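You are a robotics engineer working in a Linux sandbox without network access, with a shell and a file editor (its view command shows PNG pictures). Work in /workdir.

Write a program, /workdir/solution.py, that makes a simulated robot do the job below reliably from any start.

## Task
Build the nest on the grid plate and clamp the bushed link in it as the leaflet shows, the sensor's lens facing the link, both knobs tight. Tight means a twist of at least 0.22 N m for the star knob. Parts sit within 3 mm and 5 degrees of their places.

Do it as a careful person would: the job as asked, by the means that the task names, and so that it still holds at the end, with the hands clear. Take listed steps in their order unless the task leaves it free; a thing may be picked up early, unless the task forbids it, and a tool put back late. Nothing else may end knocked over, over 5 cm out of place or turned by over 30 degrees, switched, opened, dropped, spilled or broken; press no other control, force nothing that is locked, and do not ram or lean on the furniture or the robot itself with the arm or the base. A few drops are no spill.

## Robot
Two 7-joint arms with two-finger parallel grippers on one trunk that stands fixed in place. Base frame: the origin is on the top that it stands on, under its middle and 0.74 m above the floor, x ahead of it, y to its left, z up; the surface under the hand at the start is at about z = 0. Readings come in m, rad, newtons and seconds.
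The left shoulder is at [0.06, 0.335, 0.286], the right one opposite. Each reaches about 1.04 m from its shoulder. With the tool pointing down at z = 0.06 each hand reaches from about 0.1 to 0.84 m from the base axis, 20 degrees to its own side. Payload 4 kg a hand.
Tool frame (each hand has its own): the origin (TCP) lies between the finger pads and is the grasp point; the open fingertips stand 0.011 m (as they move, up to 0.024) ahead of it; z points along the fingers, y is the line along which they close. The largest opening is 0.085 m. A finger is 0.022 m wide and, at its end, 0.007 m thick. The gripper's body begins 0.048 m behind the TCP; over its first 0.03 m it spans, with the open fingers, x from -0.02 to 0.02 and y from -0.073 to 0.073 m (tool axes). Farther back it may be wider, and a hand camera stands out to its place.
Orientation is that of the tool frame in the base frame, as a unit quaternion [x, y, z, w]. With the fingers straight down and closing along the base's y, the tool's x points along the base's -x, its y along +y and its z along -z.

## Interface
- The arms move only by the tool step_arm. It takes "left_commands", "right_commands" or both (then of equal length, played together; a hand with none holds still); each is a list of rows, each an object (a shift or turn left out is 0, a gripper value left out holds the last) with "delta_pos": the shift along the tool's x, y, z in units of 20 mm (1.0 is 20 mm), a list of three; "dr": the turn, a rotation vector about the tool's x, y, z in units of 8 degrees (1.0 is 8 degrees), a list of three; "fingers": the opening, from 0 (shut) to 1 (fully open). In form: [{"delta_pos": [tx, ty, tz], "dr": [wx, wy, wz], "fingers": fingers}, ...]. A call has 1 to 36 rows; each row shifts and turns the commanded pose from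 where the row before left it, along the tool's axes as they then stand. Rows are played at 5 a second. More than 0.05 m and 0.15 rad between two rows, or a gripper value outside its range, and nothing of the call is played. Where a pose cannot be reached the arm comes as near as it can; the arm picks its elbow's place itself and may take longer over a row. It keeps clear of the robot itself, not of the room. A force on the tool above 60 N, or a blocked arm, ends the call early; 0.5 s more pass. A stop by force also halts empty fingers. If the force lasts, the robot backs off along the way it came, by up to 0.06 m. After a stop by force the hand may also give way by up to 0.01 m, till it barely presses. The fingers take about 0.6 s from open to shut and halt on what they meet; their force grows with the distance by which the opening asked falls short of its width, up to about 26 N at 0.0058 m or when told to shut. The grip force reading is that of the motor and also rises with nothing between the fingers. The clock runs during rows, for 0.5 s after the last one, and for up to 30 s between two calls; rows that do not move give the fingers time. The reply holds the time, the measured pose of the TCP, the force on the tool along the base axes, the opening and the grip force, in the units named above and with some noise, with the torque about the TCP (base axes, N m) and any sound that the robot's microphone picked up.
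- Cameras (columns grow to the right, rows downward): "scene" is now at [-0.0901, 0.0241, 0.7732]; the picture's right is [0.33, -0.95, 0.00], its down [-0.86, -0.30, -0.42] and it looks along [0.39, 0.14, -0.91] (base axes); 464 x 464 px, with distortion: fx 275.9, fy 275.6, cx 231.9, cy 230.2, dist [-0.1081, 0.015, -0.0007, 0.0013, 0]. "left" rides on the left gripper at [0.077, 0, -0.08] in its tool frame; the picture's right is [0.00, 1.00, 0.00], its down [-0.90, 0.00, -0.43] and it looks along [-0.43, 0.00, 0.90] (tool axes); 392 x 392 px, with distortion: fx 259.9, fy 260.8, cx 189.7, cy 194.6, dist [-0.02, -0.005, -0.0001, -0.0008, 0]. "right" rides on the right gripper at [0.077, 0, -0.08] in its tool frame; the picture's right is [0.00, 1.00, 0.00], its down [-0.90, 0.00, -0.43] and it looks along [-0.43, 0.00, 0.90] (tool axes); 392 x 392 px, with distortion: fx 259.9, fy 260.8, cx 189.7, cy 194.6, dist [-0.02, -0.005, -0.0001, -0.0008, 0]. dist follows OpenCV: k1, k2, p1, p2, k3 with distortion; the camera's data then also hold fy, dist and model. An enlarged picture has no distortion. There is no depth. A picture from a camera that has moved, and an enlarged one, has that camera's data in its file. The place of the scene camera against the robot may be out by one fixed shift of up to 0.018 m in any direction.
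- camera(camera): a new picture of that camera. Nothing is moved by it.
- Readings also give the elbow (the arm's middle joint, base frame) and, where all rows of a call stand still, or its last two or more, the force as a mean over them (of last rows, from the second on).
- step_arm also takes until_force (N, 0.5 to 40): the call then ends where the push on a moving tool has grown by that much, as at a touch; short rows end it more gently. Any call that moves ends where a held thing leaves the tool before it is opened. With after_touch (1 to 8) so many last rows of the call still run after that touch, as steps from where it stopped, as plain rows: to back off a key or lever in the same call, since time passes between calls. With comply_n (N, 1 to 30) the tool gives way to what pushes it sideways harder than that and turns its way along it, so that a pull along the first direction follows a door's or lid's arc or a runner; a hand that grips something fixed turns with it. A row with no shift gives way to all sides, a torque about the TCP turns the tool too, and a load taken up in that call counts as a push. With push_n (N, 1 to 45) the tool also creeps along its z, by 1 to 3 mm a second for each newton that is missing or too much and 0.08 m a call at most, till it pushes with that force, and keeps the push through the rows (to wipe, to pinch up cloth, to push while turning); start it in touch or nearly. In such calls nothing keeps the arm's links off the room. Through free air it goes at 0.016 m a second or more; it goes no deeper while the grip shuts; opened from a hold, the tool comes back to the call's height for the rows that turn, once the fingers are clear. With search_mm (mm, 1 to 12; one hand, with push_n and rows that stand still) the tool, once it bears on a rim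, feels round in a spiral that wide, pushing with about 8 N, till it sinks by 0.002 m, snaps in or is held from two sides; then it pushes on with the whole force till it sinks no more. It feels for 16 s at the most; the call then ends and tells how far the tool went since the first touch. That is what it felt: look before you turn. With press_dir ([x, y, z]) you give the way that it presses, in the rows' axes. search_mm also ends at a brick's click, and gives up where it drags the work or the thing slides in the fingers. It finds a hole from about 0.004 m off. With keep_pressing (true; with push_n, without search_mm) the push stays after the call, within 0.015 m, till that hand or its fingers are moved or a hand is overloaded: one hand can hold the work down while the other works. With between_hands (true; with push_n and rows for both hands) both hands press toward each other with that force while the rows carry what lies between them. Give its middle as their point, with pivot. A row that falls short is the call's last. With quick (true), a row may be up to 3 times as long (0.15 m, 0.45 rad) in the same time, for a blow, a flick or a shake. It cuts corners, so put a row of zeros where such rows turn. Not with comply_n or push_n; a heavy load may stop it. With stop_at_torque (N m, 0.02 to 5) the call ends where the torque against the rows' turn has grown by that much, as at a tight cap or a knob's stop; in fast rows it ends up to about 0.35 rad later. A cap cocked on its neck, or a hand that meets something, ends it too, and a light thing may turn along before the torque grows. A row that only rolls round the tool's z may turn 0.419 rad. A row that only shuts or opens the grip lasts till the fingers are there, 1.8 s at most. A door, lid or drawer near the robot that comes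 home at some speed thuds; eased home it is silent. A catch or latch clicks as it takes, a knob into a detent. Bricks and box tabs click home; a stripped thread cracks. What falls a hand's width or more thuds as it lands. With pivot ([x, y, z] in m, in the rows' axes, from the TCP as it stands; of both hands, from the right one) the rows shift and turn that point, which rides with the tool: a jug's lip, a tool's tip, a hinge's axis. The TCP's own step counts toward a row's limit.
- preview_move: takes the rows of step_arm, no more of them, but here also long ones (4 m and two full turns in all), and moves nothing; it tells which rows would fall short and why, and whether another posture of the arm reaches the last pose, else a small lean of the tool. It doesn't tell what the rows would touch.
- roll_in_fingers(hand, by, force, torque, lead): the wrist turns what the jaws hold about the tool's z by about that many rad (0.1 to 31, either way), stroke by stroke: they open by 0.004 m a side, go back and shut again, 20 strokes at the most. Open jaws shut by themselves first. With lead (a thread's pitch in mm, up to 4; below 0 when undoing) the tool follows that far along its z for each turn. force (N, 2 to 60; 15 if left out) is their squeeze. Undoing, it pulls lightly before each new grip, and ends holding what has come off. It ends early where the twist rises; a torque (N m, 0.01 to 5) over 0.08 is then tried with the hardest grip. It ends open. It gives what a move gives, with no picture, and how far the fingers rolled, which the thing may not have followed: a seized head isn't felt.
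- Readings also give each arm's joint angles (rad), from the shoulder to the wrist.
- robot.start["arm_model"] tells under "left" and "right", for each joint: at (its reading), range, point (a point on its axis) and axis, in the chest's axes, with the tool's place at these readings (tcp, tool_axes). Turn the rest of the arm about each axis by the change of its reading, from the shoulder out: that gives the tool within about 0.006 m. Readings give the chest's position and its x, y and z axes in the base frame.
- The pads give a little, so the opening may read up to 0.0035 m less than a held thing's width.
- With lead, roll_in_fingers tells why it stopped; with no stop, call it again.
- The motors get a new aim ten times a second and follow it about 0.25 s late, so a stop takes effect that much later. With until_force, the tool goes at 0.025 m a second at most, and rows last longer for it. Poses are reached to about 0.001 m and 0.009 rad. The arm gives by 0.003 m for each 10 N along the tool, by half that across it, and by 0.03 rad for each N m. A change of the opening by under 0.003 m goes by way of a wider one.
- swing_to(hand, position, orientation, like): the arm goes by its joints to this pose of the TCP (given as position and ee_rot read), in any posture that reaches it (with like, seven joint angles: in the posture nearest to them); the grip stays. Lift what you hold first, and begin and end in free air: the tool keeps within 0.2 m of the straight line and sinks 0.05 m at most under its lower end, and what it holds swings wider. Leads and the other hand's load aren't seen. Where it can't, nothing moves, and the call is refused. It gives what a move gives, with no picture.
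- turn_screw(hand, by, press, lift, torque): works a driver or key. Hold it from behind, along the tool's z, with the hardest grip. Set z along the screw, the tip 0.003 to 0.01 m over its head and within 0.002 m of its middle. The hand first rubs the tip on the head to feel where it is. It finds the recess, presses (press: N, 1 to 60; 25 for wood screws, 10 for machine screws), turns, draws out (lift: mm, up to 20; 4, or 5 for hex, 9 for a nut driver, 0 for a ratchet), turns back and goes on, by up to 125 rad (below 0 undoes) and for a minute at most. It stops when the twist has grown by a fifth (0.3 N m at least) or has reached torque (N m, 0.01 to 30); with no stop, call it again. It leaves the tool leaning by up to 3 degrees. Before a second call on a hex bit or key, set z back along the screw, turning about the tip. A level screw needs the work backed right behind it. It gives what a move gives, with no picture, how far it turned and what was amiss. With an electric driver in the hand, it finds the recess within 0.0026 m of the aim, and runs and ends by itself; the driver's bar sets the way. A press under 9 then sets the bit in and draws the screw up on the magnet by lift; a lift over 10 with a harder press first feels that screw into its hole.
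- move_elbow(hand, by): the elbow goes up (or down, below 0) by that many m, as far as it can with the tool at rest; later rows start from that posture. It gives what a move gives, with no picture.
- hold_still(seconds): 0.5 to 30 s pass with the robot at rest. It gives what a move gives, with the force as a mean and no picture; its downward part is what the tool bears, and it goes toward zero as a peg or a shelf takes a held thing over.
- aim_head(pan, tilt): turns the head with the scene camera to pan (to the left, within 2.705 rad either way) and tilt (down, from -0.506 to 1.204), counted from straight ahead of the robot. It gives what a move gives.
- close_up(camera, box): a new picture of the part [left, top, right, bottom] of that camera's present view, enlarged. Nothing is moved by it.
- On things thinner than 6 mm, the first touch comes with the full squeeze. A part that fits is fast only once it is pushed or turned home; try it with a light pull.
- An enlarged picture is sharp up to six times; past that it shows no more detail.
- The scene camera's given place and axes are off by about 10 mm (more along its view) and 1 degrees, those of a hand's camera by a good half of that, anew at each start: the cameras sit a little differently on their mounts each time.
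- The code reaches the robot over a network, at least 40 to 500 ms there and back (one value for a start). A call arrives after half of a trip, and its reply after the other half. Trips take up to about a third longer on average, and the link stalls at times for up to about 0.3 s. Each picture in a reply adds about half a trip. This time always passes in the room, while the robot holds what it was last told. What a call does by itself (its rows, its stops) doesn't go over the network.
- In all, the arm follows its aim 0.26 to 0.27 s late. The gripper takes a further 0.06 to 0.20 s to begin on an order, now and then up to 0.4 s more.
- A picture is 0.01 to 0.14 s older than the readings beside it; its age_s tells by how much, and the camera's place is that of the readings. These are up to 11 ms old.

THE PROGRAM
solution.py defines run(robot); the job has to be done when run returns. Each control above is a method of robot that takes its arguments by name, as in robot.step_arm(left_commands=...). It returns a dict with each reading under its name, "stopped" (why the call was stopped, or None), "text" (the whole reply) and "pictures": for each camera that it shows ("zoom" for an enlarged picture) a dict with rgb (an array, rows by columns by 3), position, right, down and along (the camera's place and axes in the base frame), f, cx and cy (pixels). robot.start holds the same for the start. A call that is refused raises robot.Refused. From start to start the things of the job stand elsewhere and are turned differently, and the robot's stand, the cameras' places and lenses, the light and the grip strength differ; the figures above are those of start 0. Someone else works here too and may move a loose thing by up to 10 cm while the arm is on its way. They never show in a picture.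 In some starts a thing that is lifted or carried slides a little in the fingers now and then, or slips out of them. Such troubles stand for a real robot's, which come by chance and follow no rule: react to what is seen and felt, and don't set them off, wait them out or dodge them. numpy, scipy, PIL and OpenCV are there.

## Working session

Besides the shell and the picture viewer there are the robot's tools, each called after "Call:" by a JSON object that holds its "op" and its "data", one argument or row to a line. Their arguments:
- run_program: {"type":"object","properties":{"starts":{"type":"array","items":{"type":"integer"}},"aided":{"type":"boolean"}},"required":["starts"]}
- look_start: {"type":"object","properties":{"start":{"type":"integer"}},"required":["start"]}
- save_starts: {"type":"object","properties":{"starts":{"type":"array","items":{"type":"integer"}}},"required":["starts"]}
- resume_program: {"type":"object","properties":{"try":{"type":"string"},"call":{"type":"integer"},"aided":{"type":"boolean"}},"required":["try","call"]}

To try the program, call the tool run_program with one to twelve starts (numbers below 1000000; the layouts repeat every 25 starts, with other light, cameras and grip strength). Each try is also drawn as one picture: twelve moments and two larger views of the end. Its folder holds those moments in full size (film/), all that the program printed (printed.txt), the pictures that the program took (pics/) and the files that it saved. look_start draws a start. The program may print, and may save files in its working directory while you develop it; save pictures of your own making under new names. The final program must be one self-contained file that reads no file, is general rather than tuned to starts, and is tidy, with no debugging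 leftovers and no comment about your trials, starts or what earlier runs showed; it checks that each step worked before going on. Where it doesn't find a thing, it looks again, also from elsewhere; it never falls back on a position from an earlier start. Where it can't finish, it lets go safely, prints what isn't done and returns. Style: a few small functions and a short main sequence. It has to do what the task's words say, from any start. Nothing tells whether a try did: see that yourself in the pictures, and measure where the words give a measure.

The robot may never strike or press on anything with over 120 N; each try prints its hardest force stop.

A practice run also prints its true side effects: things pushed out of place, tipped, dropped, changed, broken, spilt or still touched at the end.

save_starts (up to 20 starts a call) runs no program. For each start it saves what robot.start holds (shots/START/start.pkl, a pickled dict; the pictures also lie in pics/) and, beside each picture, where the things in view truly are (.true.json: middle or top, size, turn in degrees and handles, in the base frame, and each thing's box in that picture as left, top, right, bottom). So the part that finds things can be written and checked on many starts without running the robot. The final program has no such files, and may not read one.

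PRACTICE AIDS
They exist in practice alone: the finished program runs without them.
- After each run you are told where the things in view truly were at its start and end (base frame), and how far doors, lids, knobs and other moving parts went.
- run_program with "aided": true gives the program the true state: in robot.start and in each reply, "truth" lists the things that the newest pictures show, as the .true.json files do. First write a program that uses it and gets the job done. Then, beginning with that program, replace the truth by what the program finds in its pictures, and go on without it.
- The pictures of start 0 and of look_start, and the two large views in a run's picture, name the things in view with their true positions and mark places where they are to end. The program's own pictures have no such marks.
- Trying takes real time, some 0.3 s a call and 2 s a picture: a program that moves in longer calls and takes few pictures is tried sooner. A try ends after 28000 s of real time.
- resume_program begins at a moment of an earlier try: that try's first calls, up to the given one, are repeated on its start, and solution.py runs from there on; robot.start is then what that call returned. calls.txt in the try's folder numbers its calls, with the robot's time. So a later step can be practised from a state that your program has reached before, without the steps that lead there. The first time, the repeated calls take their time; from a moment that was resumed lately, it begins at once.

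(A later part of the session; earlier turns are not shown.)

```bash
cd /workdir && ls && ls src dev runs && wc -l src/* && cat mk.sh && cat src/00_head.py src/10_shapes.py
```

```text
__pycache__
cal0.py
dev
lay.py
mk.sh
mont.py
pics
runs
shots
showlog.py
solution.py
src
start0
v
dev:
c1.py
load.py
lv.py
m10.py
m2.py
m3.py
m4.py
m5.py
m6.py
m7.py
m8.py
m9.py
meas.py
rec.py
t1.py
t2.py
t3.py
truth.py
x1.py
x2.py
x3.py
x4.py
x_lib.py

runs:
002_start1
003_start0
004_start0
005_start0
006_start13
006_start7
006_start8
007_start0
007_start2
008_start0

src:
00_head.py
10_shapes.py
15_parts.py
16_seats.py
20_view.py
30_arm.py
40_cell.py
50_room.py
55_calib.py
60_find.py
70_plan.py
   81 src/00_head.py
   97 src/10_shapes.py
  113 src/15_parts.py
   14 src/16_seats.py
  212 src/20_view.py
  316 src/30_arm.py
   48 src/40_cell.py
   49 src/50_room.py
  107 src/55_calib.py
  120 src/60_find.py
  100 src/70_plan.py
 1257 total
#!/bin/bash
cd /workdir
if [ -z "$1" ]; then cat src/[0-9]*.py > solution.py; else cat src/[0-8]*.py dev/rec.py dev/$1.py > solution.py; fi
python3 -m py_compile solution.py; date
"""Builds the nest for link C-52 on the grid plate and clamps the bushed link in it.

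The plate's holes calibrate the cameras. Every part is found by fitting the outline of its
solid model to the pictures, gripped in a pose that is checked for reach and clearance, seen
again in the fingers, felt home and then looked at in its place.
Lengths are in metres and poses are 4x4 matrices in the base frame, unless said otherwise.
"""
from collections import namedtuple
from functools import cache, cached_property, reduce

import cv2
import numpy as np
from scipy import ndimage
from scipy.optimize import least_squares
from scipy.spatial.transform import Rotation

MM = 0.001
UP = np.array([0.0, 0.0, 1.0])


class Trouble(Exception):
    """A step did not work out."""


# ---------------------------------------------------------------- poses

def shift(x=0.0, y=0.0, z=0.0):
    pose = np.eye(4)
    pose[:3, 3] = x, y, z
    return pose


def turn(axis, degrees):
    pose = np.eye(4)
    pose[:3, :3] = Rotation.from_euler(axis, degrees, degrees=True).as_matrix()
    return pose


def nudge(twist):
    """The pose made of a shift (first three numbers) and a rotation vector (last three)."""
    pose = shift(*twist[:3])
    pose[:3, :3] = cv2.Rodrigues(np.array(twist[3:6], float))[0]
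    return pose


def twist_of(pose):
    return np.r_[pose[:3, 3], Rotation.from_matrix(pose[:3, :3]).as_rotvec()]


def inverse(pose):
    return np.linalg.inv(pose)


def place(pose, points):
    return points @ pose[:3, :3].T + pose[:3, 3]


def local(pose, points):
    return (points - pose[:3, 3]) @ pose[:3, :3]


def unit(vectors):
    return vectors / (np.linalg.norm(vectors, axis=-1, keepdims=True) + 1e-12)


def ramp(values, low, high):
    return np.clip((values - low) / (high - low), 0, 1)


def heading(pose):
    return np.degrees(np.arctan2(pose[1, 0], pose[0, 0]))


def lean(pose):
    """Degrees between the pose's z axis and the vertical."""
    return np.degrees(np.arccos(np.clip(pose[2, 2], -1, 1)))


def apart(a, b):
    return np.linalg.norm(a[:3, 3] - b[:3, 3])


# ---------------------------------------------------------------- solid models

def ring(radius, z, x=0.0, y=0.0, lobes=0.0):
    """Points and tangents round a level circle, or round a six-lobed star (in mm)."""
    a = np.linspace(0, 2 * np.pi, int(np.clip(radius * 3, 16, 60)), endpoint=False)
    curve = lambda t: np.stack([x + (radius + lobes * np.cos(6 * t)) * np.cos(t),
                                y + (radius + lobes * np.cos(6 * t)) * np.sin(t), z + 0 * t], 1)
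    return np.c_[curve(a) * MM, unit(curve(a + 1e-3) - curve(a))]


def line(a, b):
    """Points and tangents along a straight edge (in mm)."""
    a, b = np.array(a, float), np.array(b, float)
    count = int(np.clip(np.linalg.norm(b - a) / 2.5, 2, 24))
    points = a + (np.arange(count)[:, None] + 0.5) / count * (b - a)
    return np.c_[points * MM, np.tile(unit(b - a), (count, 1))]


def loop(*corners):
    return np.vstack([line(a, b) for a, b in zip(corners, corners[1:] + corners[:1])])


def box_edges(x0, x1, y0, y1, z0, z1):
    corners = (x0, y0), (x1, y0), (x1, y1), (x0, y1)
    return np.vstack([loop(*[(x, y, z) for x, y in corners]) for z in (z0, z1)]
                     + [line((x, y, z0), (x, y, z1)) for x, y in corners])


class Shape:
    """Upright cones (x, y, z0, z1, r0, r1), boxes (x0, x1, y0, y1, z0, z1) and edges, in mm."""

    def __init__(self, cones=(), boxes=(), edges=()):
        self.cones = np.array(cones, float).reshape(-1, 6) * MM
        self.boxes = np.array(boxes, float).reshape(-1, 6) * MM
        self.edges = np.vstack(edges) if edges else np.zeros((0, 6))
        bounds = [(x - max(r), x + max(r), y - max(r), y + max(r), z0, z1)
                  for x, y, z0, z1, *r in self.cones] + list(self.boxes)
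        low, high = np.min(bounds, 0)[::2], np.max(bounds, 0)[1::2]
        self.middle, self.size = (low + high) / 2, high - low
        self.radius = np.linalg.norm(self.size) / 2

    @cached_property
    def core(self):
        """Points spread through the thick of the shape."""
        points = self.middle + self.size * (np.random.default_rng(0).random((1500, 3)) - 0.5)
        depths = self.distance(points)
        return points[depths < 0.3 * depths.min()][:40]

    def distance(self, points):
        """Signed distance from points in the shape's frame to its surface."""
        x, y, z = np.ascontiguousarray(np.moveaxis(points, -1, 0))
        nearest = np.full(x.shape, np.inf)
        sides = []
        for cx, cy, z0, z1, r0, r1 in self.cones:
            radius = r0 if r0 == r1 else np.interp(z, (z0, z1), (r0, r1))
            sides.append([np.sqrt((x - cx) ** 2 + (y - cy) ** 2) - radius, np.maximum(z0 - z, z - z1)])
        for x0, x1, y0, y1, z0, z1 in self.boxes:
            sides.append([np.maximum(x0 - x, x - x1), np.maximum(y0 - y, y - y1),
                          np.maximum(z0 - z, z - z1)])
        for gaps in sides:
            outside = np.sqrt(sum(np.maximum(gap, 0) ** 2 for gap in gaps))
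            nearest = np.minimum(nearest, outside + np.minimum(reduce(np.maximum, gaps), 0))
        return nearest

    def hides(self, points, eye, depth=0.4 * MM):
        """Which points' lines to the eye pass that deep through the shape (all in its frame)."""
        way = eye - points + 1e-9
        start = 1.5 * MM / np.linalg.norm(way, axis=1)
        hidden = np.zeros(len(points), bool)
        for box in self.boxes:
            low, high = (box[::2] + depth - points) / way, (box[1::2] - depth - points) / way
            hidden |= (np.maximum(np.minimum(low, high).max(1), start) < np.minimum(np.maximum(low, high).min(1), 1))
        for x, y, z0, z1, r0, r1 in self.cones:
            low, high = (z0 + depth - points[:, 2]) / way[:, 2], (z1 - depth - points[:, 2]) / way[:, 2]
            enter, leave = np.maximum(np.minimum(low, high), start), np.minimum(np.maximum(low, high), 1)
            dx, dy = points[:, 0] - x, points[:, 1] - y
            closest = np.clip(-(dx * way[:, 0] + dy * way[:, 1]) / (way[:, 0] ** 2 + way[:, 1] ** 2), enter, leave)
            for t in [closest] if r0 == r1 else [closest, enter, leave]:
                radius = r0 + (r1 - r0) * (points[:, 2] + t * way[:, 2] - z0) / (z1 - z0) - depth
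                hidden |= (enter < leave) & ((dx + t * way[:, 0]) ** 2 + (dy + t * way[:, 1]) ** 2 < radius ** 2)
        return hidden

    def outline(self, eye):
        """Points and tangents of the edges and rims that the eye sees."""
        edges = [self.edges]
        for x, y, z0, z1, r0, r1 in self.cones / MM:
            if z1 - z0 > 4:
                dx, dy, dz = eye / MM - (x, y, z0)
                cosine = (r0 + (r1 - r0) * dz / (z1 - z0)) / (np.hypot(dx, dy) + 1e-9)
                for side in (-1, 1) if abs(cosine) < 1 else ():
                    a = np.arctan2(dy, dx) + side * np.arccos(cosine)
                    edges.append(line(*[(x + r * np.cos(a), y + r * np.sin(a), z)
                                        for r, z in ((r0, z0), (r1, z1))]))
        edges = np.vstack(edges)
        return edges[~self.hides(edges[:, :3], eye)]
```

```bash
cd /workdir && cat src/15_parts.py src/16_seats.py src/20_view.py
```

```text
# ---------------------------------------------------------------- the kit (mm, z up from the foot)

def peg(cones, edges, boxes=()):
    """A part that stands on a shank which fits the plate's holes."""
    return Shape([(0, 0, 0, 14, 5.8, 5.8)] + cones, boxes, [ring(5.6, 0.5)] + edges)


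def link_shape():
    eyes = [ring(r, z, x) for x in (-100, 100) for r, z in ((17, 16), (7.1, 16), (17, 0))]
    arms = [line((24 * s, 14 * t, z), (84 * s, 10.8 * t, z))
            for s in (-1, 1) for t in (-1, 1) for z in (0, 14.7)]
    tab = [line((11.7 * s, -24, z), (11.7 * s, -55, z)) for s in (-1, 1) for z in (0, 15)]
    return Shape([(0, 0, 0, 34, 24, 24), (100, 0, 0, 16, 17, 17), (-100, 0, 0, 16, 17, 17)],
                 [(-85, 85, -11, 11, 0, 15), (-11.7, 11.7, -63, 0, 0, 15)],
                 [ring(24, 34), ring(14.4, 34), ring(24, 0), line((-5, -63, 15), (5, -63, 15))]
                 + eyes + arms + tab)


def sensor_shape():
    """The lens looks along -y."""
    lens = [(5.2 * np.cos(a), -11.7, 46 + 5.2 * np.sin(a)) for a in np.arange(8) * np.pi / 4]
    return peg([], [box_edges(-10.7, 10.7, -9.8, 9.8, 14.3, 59.6), loop(*lens),
                    loop((-6.8, -10.1, 33), (6.8, -10.1, 33), (6.8, -10.1, 54), (-6.8, -10.1, 54)),
                    loop((-6.9, -9.6, 60), (6.9, -9.6, 60), (6.9, -3.7, 60), (-6.9, -3.7, 60))],
               [(-10.8, 10.8, -9.9, 9.9, 14, 59.8)])


GRID = [(x, y) for x in (-75, -25, 25, 75) for y in (-100, -50, 0, 50, 100)]
STUDS = [(25, 50), (25, -50)]
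HOLES = [spot for spot in GRID if spot not in STUDS]
BOARD_HOLES = [(x, y) for x in (-81, -27, 27, 81) for y in (-29, 29)]
PLATE_TOP = 32 * MM

SHAPES = {
    "pad": peg([(0, 0, 14, 35, 11.9, 11.9), (0, 0, 35, 38, 11.9, 8.5)], [ring(8.5, 38), ring(11.9, 14.3)]),
    "pin": peg([(0, 0, 14, 35.5, 11.9, 11.9), (0, 0, 35.5, 51.8, 6.6, 6.6), (0, 0, 51.8, 60, 6.6, 2.9)],
               [ring(11.3, 35.5), ring(11.8, 13.8), ring(2.9, 60)]),
    "post": peg([(0, 0, 14, 53.2, 10, 10), (0, 0, 53.2, 54, 10, 9.3)],
                [ring(9.3, 54), ring(10, 53.2), ring(9.9, 13.9)]),
    "sensor": sensor_shape(),
    "link": link_shape(),
    "bush": Shape([(0, 0, 0, 25.5, 14.1, 14.1), (0, 0, 25.5, 34.5, 17.9, 17.9)], (),
                  [ring(17.9, 33.3), ring(17.8, 25.5), ring(14.1, 1.8), ring(7.3, 35.1), ring(5.2, 35.1)]),
    "strap": Shape((), [(-11.9, 11.9, -61.3, 61.3, 0, 12)], [box_edges(-11.9, 11.9, -61.3, 61.3, 0, 12), ring(5, 12)]),
    "washer": Shape([(0, 0, 0, 6, 13, 13)], (), [ring(13, 6), ring(4.5, 6), ring(13, 0)]),
    "knob": Shape([(0, 0, 0, 9, 9, 9)] + [(0, 0, z, z + 3.25, 15.8, 15.8) for z in (9, 12.25, 15.5, 18.75)], (),
                  [ring(16.7, 22, lobes=1.2), ring(4.3, 22), ring(17.2, 9.4, lobes=1.2)]),
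    "stand": Shape([(x, 0, 3, z, r, r) for x in (-30, 30) for z, r in ((7.9, 7.5), (12, 3.3))],
                   [(-48, 48, -15, 15, 0, 3)], [loop((-48, -15, 3), (48, -15, 3), (48, 15, 3), (-48, 15, 3))]),
    "board": Shape((), [(-108, 108, -56, 56, 0, 22)],
                   [box_edges(-108, 108, -56, 56, 0, 22)] + [ring(6, 22, x, y) for x, y in BOARD_HOLES]),
    "plate": Shape([(x, y, 0, 68, 4, 4) for x, y in STUDS] + [(x, y, 0, 4, 8, 8) for x, y in STUDS],
                   [(-105, 105, -130, 130, -32, 0), (-100, 100, -150, 150, -32, -18)],
                   [ring(8.8, 0, x, y) for x, y in HOLES]
                   + [loop((-105, -130, 0), (105, -130, 0), (105, 130, 0), (-105, 130, 0))]),
    "stud": Shape([(0, 0, 0, 68, 4, 4)]),
    "leaflet": Shape((), [(-2, 2, -210, 210, 0, 305)],
                     [loop((-2, -210, 0), (-2, 210, 0), (-2, 210, 305), (-2, -210, 305))]),
    "slab": Shape((), [(0, 2000, -2000, 2000, -2000, 2000)]),
    "mast": Shape([(0, 0, 0, 140, 52, 52)], [(-60, 78, -24, 24, 70, 135)]),
    "pole": Shape([(0, 0, 0, 750, 24, 24)]),
    "shoulder": Shape([(0, 0, 0, 335, 50, 50)]),
}
LEAFLET_LEAN = 30
LEAFLET_DEPTH = 0.2


# What is loose on the bench: how many, their paint, and the turn that leaves them as they are.
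Kind = namedtuple("Kind", "count tint period")
KINDS = {"board": Kind(1, "blue", 180), "stand": Kind(1, "blue", 180), "link": Kind(1, "pale", 360),
         "strap": Kind(2, "black", 180), "bush": Kind(1, "orange", 0), "knob": Kind(2, "yellow", 60),
         "sensor": Kind(1, "yellow", 360), "pin": Kind(2, "yellow", 0), "pad": Kind(3, "black", 0),
         "washer": Kind(2, "pale", 0), "post": Kind(2, "pale", 0)}


class Thing:
    def __init__(self, kind, pose, shape=None):
        self.kind, self.shape, self.pose = kind, shape or SHAPES[kind], pose
        self.placed = False
        self.sharpness = 0.0    # pixels per metre in the picture that gave its pose
        self.views = []         # the close views of a thing that does not stand upright

    @property
    def middle(self):
        return place(self.pose, self.shape.middle)

    def hides(self, points, eye, depth=0.0):
        hidden, way = np.zeros(len(points), bool), eye - points
        along = np.clip(np.sum((self.middle - points) * way, 1) / np.sum(way ** 2, 1), 0, 1)
        near = np.sum((points + along[:, None] * way - self.middle) ** 2, 1) < (self.shape.radius - depth) ** 2
        if near.any():
            hidden[near] = self.shape.hides(local(self.pose, points[near]), local(self.pose, eye), depth)
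        return hidden


def clearance(balls, things, far=0.045):
    """The gaps (sets, things) between each set of balls (sets, n, 4: middle, radius) and each thing."""
    points, radii = balls[..., :3].reshape(-1, 3), balls[..., 3].ravel()
    lengths, gaps = np.sum(points ** 2, 1), np.full((len(things), len(points)), far)
    for gap, thing in zip(gaps, things):
        middle = thing.middle
        near = np.flatnonzero(lengths - 2 * points @ middle + middle @ middle < (thing.shape.radius + far + radii) ** 2)
        if len(near):
            gap[near] = np.minimum(thing.shape.distance(local(thing.pose, points[near])) - radii[near], far)
    return gaps.reshape(len(things), len(balls), -1).min(-1).T


def carried(balls, poses):
    """The balls moved by each of the poses."""
    middles = balls[:, :3] @ poses[:, :3, :3].transpose(0, 2, 1) + poses[:, None, :3, 3]
    return np.concatenate([middles, np.broadcast_to(balls[:, 3:], middles.shape[:2] + (1,))], -1)



def seat(x, y, z, yaw=0):
    return shift(x * MM, y * MM, z * MM) @ turn("z", yaw)


# The leaflet's steps in their order: each part's pose on the plate, whose x points to the leaflet.
SEATS = ([("pad", seat(x, y, -14)) for x, y in ((-25, -50), (-25, 50), (-75, 0))]
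         + [("pin", seat(-25, y, -14)) for y in (-100, 100)]
         + [("post", seat(75, y, -14)) for y in (-50, 50)]
         + [("sensor", seat(25, 100, -14, -90)), ("link", seat(-25, 0, 24, -90)), ("bush", seat(-25, 0, 32.5))]
         + [("strap", seat(x, y, 40, 90)) for x, y in STUDS]
         + [("washer", seat(x, y, 52)) for x, y in STUDS]
         + [("knob", seat(x, y, 58)) for x, y in STUDS])

# ---------------------------------------------------------------- pictures

class View:
    """A picture with its camera; mount is the correction of the camera's given pose."""

    def __init__(self, picture, mount=None):
        self.rgb = picture["rgb"].astype(np.float32)
        self.tone = np.sqrt(self.rgb + 8)
        self.given = shift(*picture["position"])
        axes = np.stack([picture[name] for name in ("right", "down", "along")], 1)
        self.given[:3, :3] = Rotation.from_matrix(axes).as_matrix()
        self.pose = self.given if mount is None else self.given @ mount
        self.focal = np.array([picture["f"], picture.get("fy", picture["f"])])
        self.centre = np.array([picture["cx"], picture["cy"]]) - 0.5
        self.dist = np.array(picture.get("dist", np.zeros(5)), float)
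        self.white = np.full(3, 170.0)      # how the plate looks to this camera
        self.hand = []                      # the fingers,
        self.limbs = np.zeros((0, 4))       # the arms
        self.things = []                    # and the things that may be in the way
        self.blurs = {}

    @property
    def eye(self):
        return self.pose[:3, 3]

    def project(self, points, pose=None):
        seen = local(self.pose if pose is None else pose, points)
        x, y = np.moveaxis(np.clip(seen[..., :2] / np.maximum(seen[..., 2:], 1e-3), -1.6, 1.6), -1, 0)
        k1, k2, p1, p2, k3 = self.dist
        r2 = x * x + y * y
        gain = 1 + r2 * (k1 + r2 * (k2 + r2 * k3))
        bent = np.stack([x * gain + 2 * p1 * x * y + p2 * (r2 + 2 * x * x),
                         y * gain + p1 * (r2 + 2 * y * y) + 2 * p2 * x * y], -1)
        return bent * self.focal + self.centre

    def scale(self, point):
        """Pixels per metre at a point."""
        return self.focal[0] / max(local(self.pose, point)[2], 0.02)

    def inside(self, pixels, margin=2):
        return ((pixels >= margin) & (pixels < len(self.rgb) - 1 - margin)).all(-1)

    def sees(self, points, margin=0.0):
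        """Which points are in the picture, with the margin between their line of sight and all else."""
        seen = self.inside(self.project(points))
        for thing in self.hand + self.things:
            if seen.any():
                seen[seen] = ~thing.hides(points[seen], self.eye, -margin * (thing.kind != "slab"))
        rays, balls = points[seen] - self.eye, self.limbs[:, :3] - self.eye
        lengths = np.linalg.norm(rays, axis=1, keepdims=True)
        along = rays / lengths @ balls.T
        hit = np.sum(balls ** 2, 1) - along ** 2 < (self.limbs[:, 3] + margin) ** 2
        seen[seen] = ~(hit & (along > 0) & (along < lengths)).any(1)
        return seen

    def blurred(self, blur):
        level = round(2 * np.log2(max(blur, 0.3)))
        if level not in self.blurs:
            self.blurs[level] = cv2.GaussianBlur(self.tone, (0, 0), 2 ** (level / 2))
        return self.blurs[level]

    @cached_property
    def tints(self):
        """How much each pixel looks like each paint; black and pale are judged against the ground."""
        reach = 0.045 * self.scale(self.eye + self.pose[:3, 2] * self.eye[2] / max(-self.pose[2, 2], 0.5))
        small = cv2.resize(self.rgb.astype(np.uint8), (64, 64), interpolation=cv2.INTER_AREA)
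        ground = cv2.resize(cv2.medianBlur(small, 2 * int(np.clip(reach * 64 / len(self.rgb), 3, 24)) + 1), self.rgb.shape[:2])
        light = np.log((cv2.GaussianBlur(self.rgb, (0, 0), 0.8) + 6) / (self.white + 6))
        red, green, blue = np.moveaxis(light, -1, 0)
        above = np.moveaxis(light - np.log((ground + 6.0) / (self.white + 6)), -1, 0)
        orange = ramp(red - green, 0.3, 0.5) * ramp((red - green) / np.maximum(green - blue, 0.05), 0.5, 0.8)
        tints = {"orange": orange, "yellow": ramp(green - blue, 0.35, 0.6) * (1 - orange),
                 "blue": ramp(blue - red, 0.3, 0.55)}
        plain = 1 - np.maximum.reduce(list(tints.values()))
        tints["black"] = ramp(-above[1], 0.4, 0.7) * plain
        tints["pale"] = (plain - tints["black"]) * np.maximum.reduce([
            ramp(above[1], 0.12, 0.3), 0.5 * ramp(-above[1], 0.15, 0.35),
            ramp(above[0] + above[2] - 2 * above[1], 0.06, 0.14)])
        return {name: tint.astype(np.float32) for name, tint in tints.items()}

    def steps_across(self, pixels, normals, reach):
        """Offsets along the normals, and how strongly the colour changes at each."""
        offsets = np.arange(-np.ceil(reach) - 1, np.ceil(reach) + 1.1, 0.5)
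        lines = pixels[:, None] + offsets[:, None] * normals[:, None]
        along = normals[:, None, ::-1] * (1, -1)
        tones = sum(sample(self.tone, lines + k * along) for k in (-1.5, 0, 1.5)) / 3
        return offsets[2:-2], np.linalg.norm(tones[:, 4:] - tones[:, :-4], axis=-1)


def sample(image, pixels):
    """The image's values at pixel places of any array shape."""
    flat = pixels.reshape(-1, 2).astype(np.float32)
    padded = np.resize(flat, (len(flat) // 1024 + 1, 1024, 2))
    values = cv2.remap(image, padded, None, cv2.INTER_LINEAR, borderMode=cv2.BORDER_REPLICATE)
    return values.reshape(-1, *image.shape[2:])[:len(flat)].reshape(pixels.shape[:-1] + image.shape[2:])


# ---------------------------------------------------------------- fitting outlines

EDGE = 0.6      # the step of tone that counts as a clear edge


def seen_outline(view, shape, pose):
    """The outline's points in the shape's frame, their pixels and their normals."""
    edges = shape.outline(local(pose, view.eye))
    edges = edges[view.sees(place(pose, edges[:, :3]))]
    pixels = view.project(place(pose, edges[:, :3]))
    along = unit(view.project(place(pose, edges[:, :3] + 1e-4 * edges[:, 3:])) - pixels)
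    return edges[:, :3], pixels, along[:, ::-1] * (1, -1)


def match_edges(view, shape, pose, reach):
    """For each outline point: the point, its normal, where its edge lies along that, a weight."""
    points, pixels, normals = seen_outline(view, shape, pose)
    if not len(points):
        return points, normals, np.zeros(0), np.zeros(0)
    reach = max(reach * view.scale(place(pose, shape.middle)), 1.5)
    offsets, steps = view.steps_across(pixels, normals, reach + 1)
    left, mid, right = steps[:, :-2], steps[:, 1:-1], steps[:, 2:]
    merit = (mid >= left) * (mid > right) * mid / (mid + 2 * EDGE) * np.exp(-(offsets[1:-1] / reach) ** 2)
    rows, best = np.arange(len(points)), merit.argmax(1)
    left, mid, right = left[rows, best], mid[rows, best], right[rows, best]
    offset = offsets[1:-1][best] + 0.25 * np.clip((right - left) / (2 * mid - left - right + 1e-6), -1, 1)
    weight = (merit[rows, best] > 0) * mid ** 2 / (mid ** 2 + EDGE ** 2)
    return points, normals, np.sum(pixels * normals, 1) + offset, weight


def adjust(shape, views, poses_of, spreads, reaches):
    """Finds the numbers for which the shape's outline lies on the edges in all the views.

    poses_of(numbers) gives the shape's pose and the cameras' poses; spreads tell how far each
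    number may stray from zero. Returns the numbers and the share of the outline that is met.
    """
    spreads = np.array(spreads, float)
    scaled, free = np.zeros(len(spreads)), np.flatnonzero(spreads)
    for reach in reaches:
        pose, cameras = poses_of(scaled * spreads)
        for view, camera in zip(views, cameras):
            view.pose = camera
        matches = [match_edges(view, shape, pose, reach) for view in views]
        weights = np.concatenate([match[3] for match in matches])
        if len(weights) < 12:
            return scaled * spreads, 0.0
        noise = np.concatenate([np.full(len(match[3]), max(0.4 * reach * view.scale(pose[:3, 3]), 0.6))
                                for view, match in zip(views, matches)])

        def misses(numbers):
            pose, cameras = poses_of(numbers * spreads)
            return np.concatenate([np.sum(view.project(place(pose, points), camera) * normals, 1) - goal
                                   for view, camera, (points, normals, goal, _) in zip(views, cameras, matches)]) / noise

        miss = misses(scaled)
        slopes = np.stack([misses(scaled + 1e-3 * np.eye(len(scaled))[i]) - miss for i in free], 1) / 1e-3
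        step = np.zeros(len(free))
        for _ in range(5):
            trust = 0.25 * weights / (1 + (miss + slopes @ step) ** 2)
            step = -np.linalg.solve(slopes.T @ (slopes * trust[:, None]) + np.eye(len(free)),
                                    slopes.T @ (trust * miss) + scaled[free])
        scaled[free] += step
    return scaled * spreads, float(np.mean(weights * np.exp(-(miss + slopes @ step) ** 2 / 4)))


COARSE = np.array([4, 3, 2, 1.4, 1, 0.7, 0.5, 0.5]) * MM
FINE = COARSE[3:]


def fit(shape, pose, views, spreads, reaches=COARSE, axes=None):
    """Fits a pose. Spreads (m, rad) hold along the base's or the given axes, about the middle."""
    pivot = shift(*place(pose, shape.middle))
    if axes is not None:
        pivot[:3, :3] = axes[:3, :3]
    rest, cameras = inverse(pivot) @ pose, [view.pose for view in views]
    moved = lambda numbers: pivot @ nudge(numbers) @ rest
    numbers, share = adjust(shape, views, lambda numbers: (moved(numbers), cameras), spreads, reaches)
    return moved(numbers), share



def edge_strength(view, pixels, normals, blur):
    """How strongly the picture changes across the normals, from 0 to 1, at a scale in pixels."""
    tone, gap = view.blurred(0.5 * blur), max(blur, 1) * normals
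    steps = np.sqrt((sample(tone, pixels + gap) - sample(tone, pixels - gap)) ** 2 @ np.ones(3, np.float32))
    return steps / (steps + 1.5 * EDGE)


def scan(shape, poses, views, slides, step, tint=None):
    """Tries each pose at each slide. Returns the merit and best place of each, the best first."""
    found = []
    for pose in poses:
        middle, merit, total = place(pose, shape.middle), np.zeros(len(slides)), 5
        for view in views:
            _, pixels, normals = seen_outline(view, shape, pose)
            keep = slice(None, None, len(pixels) // 60 + 1)
            moves = (view.project(middle + slides) - view.project(middle))[:, None]
            merits = edge_strength(view, pixels[keep] + moves, normals[keep], 0.7 * step * view.scale(middle))
            if tint:
                merits += 0.5 * sample(view.tints[tint], view.project(place(pose, shape.core)) + moves).mean(1)[:, None]
            merit, total = merit + merits.sum(1), total + merits.shape[1]
        found.append((merit.max() / total, shift(*slides[merit.argmax()]) @ pose))
    return sorted(found, key=lambda pair: -pair[0])


def lattice(half, step, rise=0.0):
    """Shifts in all directions on the level, and up and down by the rise."""
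    ticks = lambda reach: step * np.arange(-round(reach / step), round(reach / step) + 1)
    return np.stack(np.meshgrid(ticks(half), ticks(half), ticks(rise), indexing="ij"), -1).reshape(-1, 3)


def level(spread, yaw_spread):
    """Spreads for a thing that stands on a known level."""
    return [spread, spread, 0, 0, 0, yaw_spread]
```

```bash
cd /workdir && cat src/30_arm.py src/40_cell.py
```

```text
# ---------------------------------------------------------------- the gripper's bulk

FULL_OPENING = 85 * MM
DOWN = turn("y", 180)
CAMERA = shift(0.077, 0, -0.08) @ turn("y", -25.46) @ turn("z", 90)


def tip_ahead(opening):
    """How far the fingertips stand ahead of the TCP."""
    return np.sqrt(0.0575 ** 2 - (opening / 2 - 0.0055) ** 2) - 0.0328


def gripper_balls(opening):
    """Balls in the tool frame that cover the fingers, the linkage, the camera and the wrist."""
    face, tip = opening / 2 / MM, tip_ahead(opening) / MM
    skin = [(0, 0), (4, 0), (7.5, 0), (7.5, 4), (14, 7), (14, 14), (14, 22), (14, 30), (14, 38),
            (0, 6), (0, 14), (0, 25), (0, 38), (7, 12), (7, 25)]
    half = [(x, face + y, tip - z, 0) for y, z in skin for x in (-11, -5.5, 0, 5.5, 11)]
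    for t in np.linspace(0, 1, 5):
        half += [(x, (face + 9) * (1 - t) + 13 * t, (tip - 44) * (1 - t) - 77 * t, 8) for x in (-13, 0, 13)]
        half += [(x, (face + 26) * (1 - t) + 64 * t, (tip - 51) * (1 - t) - 80 * t, 9) for x in (-6, 6)]
    half += [(0, face + 18, tip - 46, 9), (0, 14, -67, 21), (0, 26, -88, 23), (62, 30, -160, 28)]
    body = [(82, 0, -97, 27), (55, 0, -110, 20), (-38, 0, -95, 25), (-38, 0, -115, 25), (62, 0, -160, 28)]
    body += [(0, 0, z, 43) for z in (-125, -155)] + [(0, 0, z, 52) for z in (-195, -235, -275, -310)]
    return np.array(half + [(x, -y, z, r) for x, y, z, r in half] + body) * MM


def fingers(tool, opening):
    """What hides things from the hand's own camera."""
    face, tip = opening / 2 / MM, tip_ahead(opening) / MM
    half = [(-12, 12, face - 0.3, face + 9, tip - 38, tip + 2), (-10, 10, face + 6, face + 16, tip - 40, tip - 4),
            (-21, 21, face + 2, face + 19, tip - 75, tip - 37), (-13, 13, face + 9, 77, -90, tip - 41)]
    boxes = half + [(a, b, -d, -c, e, f) for a, b, c, d, e, f in half] + [(-21, 21, -43, 43, -100, -47)]
    return Thing("fingers", tool, Shape((), boxes))


def load_balls(thing, grip):
    """A held thing's bulk in the tool frame, given its pose in that frame."""
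    points = place(grip, thing.shape.edges[::3, :3])
    return np.c_[points, np.zeros(len(points))]


# ---------------------------------------------------------------- an arm's geometry

class Linkage:
    """Forward and inverse kinematics of one arm, for many postures at once."""

    def __init__(self, start, side):
        model = start["arm_model"][side]
        chest = shift(*start["chest position"])
        chest[:3, :3] = np.array(start["chest axes"]).T
        self.points = place(chest, np.array(model["point"]))
        self.axes = unit(np.array(model["axis"]) @ chest[:3, :3].T)
        self.rest = np.array(model["at"])
        self.low, self.high = np.array(model["range"]).T + np.array([[0.06], [-0.06]])
        tool = shift(*model["tcp"])
        tool[:3, :3] = Rotation.from_matrix(np.array(model["tool_axes"]).T).as_matrix()
        self.tool = chest @ tool
        self.screws = np.zeros((7, 4, 4))
        self.screws[:, :3, :3] = np.cross(np.eye(3), self.axes[:, None])
        self.screws[:, :3, 3] = np.cross(self.points, self.axes)

    def chain(self, joints):
        """Tool poses, joint points and joint axes."""
        angles = (joints - self.rest)[..., None, None]
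        frames = np.eye(4) + np.sin(angles) * self.screws + (1 - np.cos(angles)) * (self.screws @ self.screws)
        for i in range(1, 7):
            frames[:, i] = frames[:, i - 1] @ frames[:, i]
        points = (frames[..., :3, :3] @ self.points[..., None])[..., 0] + frames[..., :3, 3]
        return frames[:, 6] @ self.tool, points, (frames[..., :3, :3] @ self.axes[..., None])[..., 0]

    def elbow_up(self, goals):
        """Rough postures with the elbow high, facing the goals."""
        wrists = goals[:, :3, 3] - 0.31 * goals[:, :3, 2] - self.points[1]
        joints = np.tile([0, 0.5, 0, 1.6, 0, 1.0, 0], (len(goals), 1))
        joints[:, 0] = self.axes[0, 2] * np.arctan2(wrists[:, 1], wrists[:, 0])
        poses, _, axes = self.chain(joints)
        x, wanted = poses[:, :3, 0], goals[:, :3, 0]
        joints[:, 6] = np.arctan2(np.sum(np.cross(x, wanted) * axes[:, 6], 1), np.sum(x * wanted, 1))
        return joints

    def solve(self, goals, near=None):
        """Postures for the tool poses, and which of them get there."""
        goals = np.reshape(goals, (-1, 4, 4))
        joints = self.elbow_up(goals) if near is None else np.broadcast_to(near, (len(goals), 7)).copy()
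        for round_ in range(16):
            poses, points, axes = self.chain(joints)
            left = goals[:, :3, :3] @ poses[:, :3, :3].transpose(0, 2, 1)
            twist = (left - left.transpose(0, 2, 1))[:, (2, 0, 1), (1, 2, 0)]
            twist /= np.sqrt(np.maximum(1 + np.trace(left, axis1=1, axis2=2), 1e-6))[:, None]
            miss = np.hstack([goals[:, :3, 3] - poses[:, :3, 3], 0.3 * twist])
            slopes = np.concatenate([np.cross(axes, poses[:, None, :3, 3] - points), 0.3 * axes], -1)
            relax = -joints * (0, 0, 0.4, 0, 0.15, 0, 0) * (near is None and round_ < 11)
            rest = miss - np.einsum("kji,kj->ki", slopes, relax)
            pull = np.linalg.solve(slopes.transpose(0, 2, 1) @ slopes + 4e-4 * np.eye(6), rest[..., None])
            step = (slopes @ pull)[..., 0] + relax
            joints = joints + step / np.maximum(np.abs(step).max(1, keepdims=True) / 0.4, 1)
            joints[:, :6] = np.clip(joints[:, :6], self.low[:6], self.high[:6])
            if np.abs(step).max() < 1e-3:
                break
        if near is None:
            joints[:, 6] = (joints[:, 6] + np.pi) % (2 * np.pi) - np.pi
        return joints, (np.linalg.norm(miss, axis=1) < 1.5 * MM) & (np.abs(joints[:, 6]) < 2.85)

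    def limb_balls(self, joints):
        """Balls along the upper arm and the forearm."""
        points = self.chain(joints)[1]
        t = np.linspace(0, 1, 8)[:, None]
        middles = np.concatenate([points[:, i, None] * (1 - t) + points[:, i + 2, None] * t for i in (1, 3)], 1)
        return np.concatenate([middles, np.full(middles.shape[:2] + (1,), 0.058)], -1)


def strain(joints):
    """How awkward postures are: near a joint's end, near a straight joint, or twisted."""
    over = lambda values, limit, width: np.maximum(values - limit, 0) / width
    return (over(np.abs(joints[:, 6]), 1.9, 0.5) ** 2 + over(joints[:, 3], 2.3, 0.12) ** 2
            + over(-joints[:, 3], -0.8, 0.3) ** 2 + over(-joints[:, 5], -0.5, 0.2) ** 2
            + over(joints[:, 5], 1.8, 0.12) ** 2 + over(np.abs(joints[:, 4]), 0.8, 0.5) ** 2
            + over(np.abs(joints[:, 0]), 2.5, 0.3) ** 2)


def between(a, b, count):
    """Poses on the straight way from a to b, b included."""
    spin = twist_of(inverse(a) @ b)[3:]
    poses = np.array([a @ nudge([0, 0, 0, *(spin * t)]) for t in np.arange(1, count + 1) / count])
    poses[:, :3, 3] = np.linspace(a[:3, 3], b[:3, 3], count + 1)[1:]
    return poses


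def paced(poses):
    """Resamples a dense way into rows that start and end softly."""
    steps = np.array([twist_of(inverse(a) @ b) for a, b in zip(poses, poses[1:])])
    effort = np.maximum(np.linalg.norm(steps[:, :3], axis=1) / 0.045, np.linalg.norm(steps[:, 3:], axis=1) / 0.14)
    along = np.r_[0, np.cumsum(effort + 1e-6)]
    count = int(np.ceil(along[-1])) + 2
    shares = np.minimum(np.minimum(np.arange(1, count + 1), np.arange(count, 0, -1)) / 3, 1)
    marks = np.interp(np.cumsum(shares) / shares.sum() * along[-1], along, np.arange(len(poses)))
    index = np.minimum(marks.astype(int), len(steps) - 1)
    return [poses[i] @ nudge(steps[i] * (mark - i)) for i, mark in zip(index, marks)]


# ---------------------------------------------------------------- an arm's moves and looks

class Arm:
    def __init__(self, cell, side):
        self.cell, self.side = cell, side
        self.linkage = Linkage(cell.robot.start, side)
        self.mount, self.white = np.eye(4), np.full(3, 170.0)
        self.load = None        # the held thing
        self.grip = None        # its pose in the tool frame
        self.rest = self.joints    # its posture while the other arm works
        self.parked = False

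    def reading(self, name):
        return np.array(self.cell.readings[f"{self.side}_{name}"])

    @property
    def pose(self):
        pose = shift(*self.reading("position"))
        pose[:3, :3] = Rotation.from_quat(self.reading("ee_rot")).as_matrix()
        return pose

    @property
    def joints(self):
        return self.reading("joint angles")

    @property
    def opening(self):
        return float(np.clip(self.reading("opening"), 0, FULL_OPENING))

    @property
    def other(self):
        return next(arm for arm in self.cell.arms if arm is not self)

    def balls(self):
        balls = gripper_balls(self.opening)
        return balls if self.load is None else np.vstack([balls, load_balls(self.load, self.grip)])

    def bulk(self, joints, balls=None):
        """Balls that cover the arm, its hand and its load in each of the postures."""
        hand = carried(self.balls() if balls is None else balls, self.linkage.chain(joints)[0])
        return np.concatenate([self.linkage.limb_balls(joints), hand], 1)

    def limbs(self):
        """The large balls of the arm as it stands."""
        balls = self.bulk(self.joints[None])[0]
        return balls[balls[:, 3] > 7 * MM] + (0, 0, 0, 5 * MM)

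    def gaps(self, joints, balls=None, but=None):
        """The gaps (postures, things) that the arm keeps from the things, itself and the other arm."""
        bulk = self.bulk(joints, balls)
        gaps = [clearance(bulk[:, 3:], [thing for thing in self.cell.obstacles() if thing not in (self.load, but)])]
        other = self.other.bulk(self.other.rest[None])
        large = bulk[:, bulk[0, :, 3] > 20 * MM]
        for a, b in ((bulk[:, :5], large[:, 16:]), (other[:, other[0, :, 3] > 20 * MM] + (0, 0, 0, 0.02), large)):
            spans = np.sqrt(sum((a[:, :, None, i] - b[:, None, :, i]) ** 2 for i in range(3)))
            gaps.append((spans - a[:, :, None, 3] - b[:, None, :, 3]).min((1, 2))[:, None])
        return np.hstack(gaps)

    def play(self, poses, opening=None, rests=0, **options):
        """Leads the tool through the poses, a row each. Returns why it stopped early, if it did."""
        rows, last = [], self.pose
        for pose in list(poses) + [None] * rests:
            step = np.zeros(6) if pose is None else twist_of(inverse(last) @ pose)
            rows.append({"delta_pos": (step[:3] / 0.02).tolist(), "dr": (step[3:] / np.radians(8)).tolist()})
            last = last if pose is None else pose
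        if opening is not None:
            rows[0]["fingers"] = float(np.clip(opening / FULL_OPENING, 0, 1))
        self.parked = False
        for first in range(0, len(rows), 36):
            reply = self.cell.call("step_arm", **{f"{self.side}_commands": rows[first:first + 36]}, **options)
            if reply["stopped"]:
                return reply["stopped"]
        return None

    def glide(self, goal, step=0.02, **options):
        """Moves on a straight line."""
        way = twist_of(inverse(self.pose) @ goal)
        count = int(max(np.linalg.norm(way[:3]) / step, np.linalg.norm(way[3:]) / 0.1)) + 1
        return self.play(between(self.pose, goal, count), **options)

    def off(self, goal):
        """How far the tool is from a pose, with its turn counted at a finger's length."""
        miss = twist_of(inverse(self.pose) @ goal)
        return max(np.linalg.norm(miss[:3]), 0.07 * np.linalg.norm(miss[3:]))

    def routes(self, joints):
        """Ways to a posture as lists of postures, the shortest first."""
        here = self.linkage.solve(self.pose, self.joints)[0][0]
        ends = np.array([here, joints])
        yield ends
        for height in (0.13, 0.18, 0.24, 0.32):
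            poses = self.linkage.chain(ends)[0]
            poses[:, 2, 3] = np.maximum(poses[:, 2, 3], height)
            lifted = self.linkage.solve(poses, ends)[0]
            yield np.array([here, *lifted, joints])
            for shoulder, elbow in ((0.1, 1.9), (-0.15, 2.0)):
                tucked = lifted.copy()
                tucked[:, 1:6] = shoulder, 0, elbow, 0, np.pi - shoulder - elbow
                yield np.array([here, lifted[0], tucked.mean(0), lifted[1], joints])
                yield np.array([here, lifted[0], *tucked, lifted[1], joints])

    def route(self, joints):
        """The tool's way to a posture, clear of everything; None if there is none."""
        best, best_gap = None, 0.3
        for stops in self.routes(joints):
            dense = np.vstack([np.linspace(a, b, int(np.abs(b - a).max() / 0.03) + 2)
                               for a, b in zip(stops, stops[1:])])
            poses, gaps = self.linkage.chain(dense)[0], self.gaps(dense)
            wanted = 0.025
            for end in (0, -1):
                away = np.linalg.norm(poses[:, :3, 3] - poses[end, :3, 3], axis=1)
                wanted = np.minimum(wanted, gaps[end] - 2 * MM + 0.25 * away[:, None])
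            gap = 1 + np.min(gaps - wanted) / 0.025
            if gap >= 1:
                return poses
            if gap > best_gap and (gaps > np.minimum(gaps[0], 3 * MM) - MM).all():
                best, best_gap = poses, gap
        return best

    def travel(self, goal, joints=None, opening=None):
        """Goes to a pose by a free way and comes to rest there."""
        if joints is None:
            joints = self.linkage.solve(goal)[0][0]
        for _ in range(3):
            way = self.route(joints)
            if way is None:
                break
            stopped = self.play(paced(np.array([self.pose, *way[1:-1], goal])), opening, rests=2)
            elbows = self.linkage.chain(np.array([joints, self.joints]))[1][:, 3]
            if elbows[0, 2] - elbows[1, 2] > 0.03:
                self.cell.call("move_elbow", hand=self.side, by=float(elbows[0, 2] - elbows[1, 2]))
            if self.off(goal) < 12 * MM and not stopped:
                return
            note(f"{self.side} arm fell short by {self.off(goal) / MM:.0f} mm: {stopped}")
        raise Trouble(f"the {self.side} arm found no way to {np.round(goal[:3, 3], 3)}")

    def settle(self, goal, within=0.2 * MM):
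        """Moves straight to a pose close by, and corrects what is left."""
        for _ in range(4):
            if self.off(goal) > within:
                self.glide(goal, rests=2)
        if self.off(goal) > 2 * MM:
            raise Trouble(f"the {self.side} hand stays {self.off(goal) / MM:.0f} mm off its aim")

    def set_fingers(self, opening):
        self.play([], opening, rests=1)

    def park(self):
        """Draws the arm back to its own side, clear of the work."""
        if self.parked:
            return
        side = np.sign(self.linkage.points[0, 1])
        postures = np.array([[self.linkage.axes[0, 2] * side * np.radians(azimuth), 0, 0, 2.0, 0, 1.14, 0]
                             for azimuth in (80, 100, 60, 120, 40, 20, 0, -20, -40)])
        for joints in postures[self.gaps(postures).min(1) > 0.04]:
            if self.route(joints) is not None:
                self.travel(self.linkage.chain(joints[None])[0][0], joints)
                self.rest, self.parked = self.joints, True
                return
        raise Trouble(f"the {self.side} arm has no place to wait")

    def look(self, at=None, reach=None):
        """A picture from the hand's camera, enlarged to the given reach round a point."""
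        lens = View(self.cell.robot.start["pictures"][self.side])
        lens.pose = self.pose @ CAMERA @ self.mount
        view = View(self.cell.picture(self.side, lens, at, reach))
        view.tool = view.given @ inverse(CAMERA)
        view.tool[:3, 3] = self.reading("position")
        view.given = view.tool @ CAMERA
        view.pose = view.given @ self.mount
        view.white, view.hand = self.white, [fingers(view.tool, self.opening)]
        view.limbs = np.vstack([self.linkage.limb_balls(self.joints[None])[0, :12], self.other.limbs()])
        return view


# ---------------------------------------------------------------- the work cell

def note(text):
    print(text, flush=True)


class Cell:
    """The robot and what is known of its surroundings."""

    def __init__(self, robot):
        self.robot = robot
        self.readings = dict(robot.start)
        self.arms = [Arm(self, side) for side in ("left", "right")]
        self.mount, self.white = np.eye(4), np.full(3, 170.0)
        self.plate = None
        self.parts = []
        self.fixtures = [Thing("slab", turn("y", 90)), Thing("pole", shift(z=0.1) @ turn("y", -16)),
                         Thing("mast", turn("z", np.degrees(self.readings["head pan, tilt"][0])))]
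        self.fixtures += [Thing("shoulder", shift(*arm.linkage.points[0, :2])) for arm in self.arms]

    def call(self, name, **arguments):
        reply = getattr(self.robot, name)(**arguments)
        self.readings.update(reply)
        return reply

    def obstacles(self):
        return self.fixtures + self.parts

    def of_kind(self, kind):
        return [part for part in self.parts if part.kind == kind]

    def picture(self, camera, lens, at=None, reach=None):
        if at is None:
            return self.call("camera", camera=camera)["pictures"][camera]
        size = len(lens.rgb)
        half = np.clip(reach * lens.scale(at), size / 12, size / 2)
        u, v = np.clip(lens.project(np.array(at)), half, size - half)
        box = [float(edge) for edge in (u - half, v - half, u + half, v + half)]
        return self.call("close_up", camera=camera, box=box)["pictures"]["zoom"]

    def look(self, at=None, reach=None):
        """A picture from the scene camera, enlarged to the given reach round a point."""
        lens = View(self.robot.start["pictures"]["scene"], self.mount)
        view = View(self.picture("scene", lens, at, reach), self.mount)
        view.white, view.limbs = self.white, np.vstack([arm.limbs() for arm in self.arms])
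        return view
```

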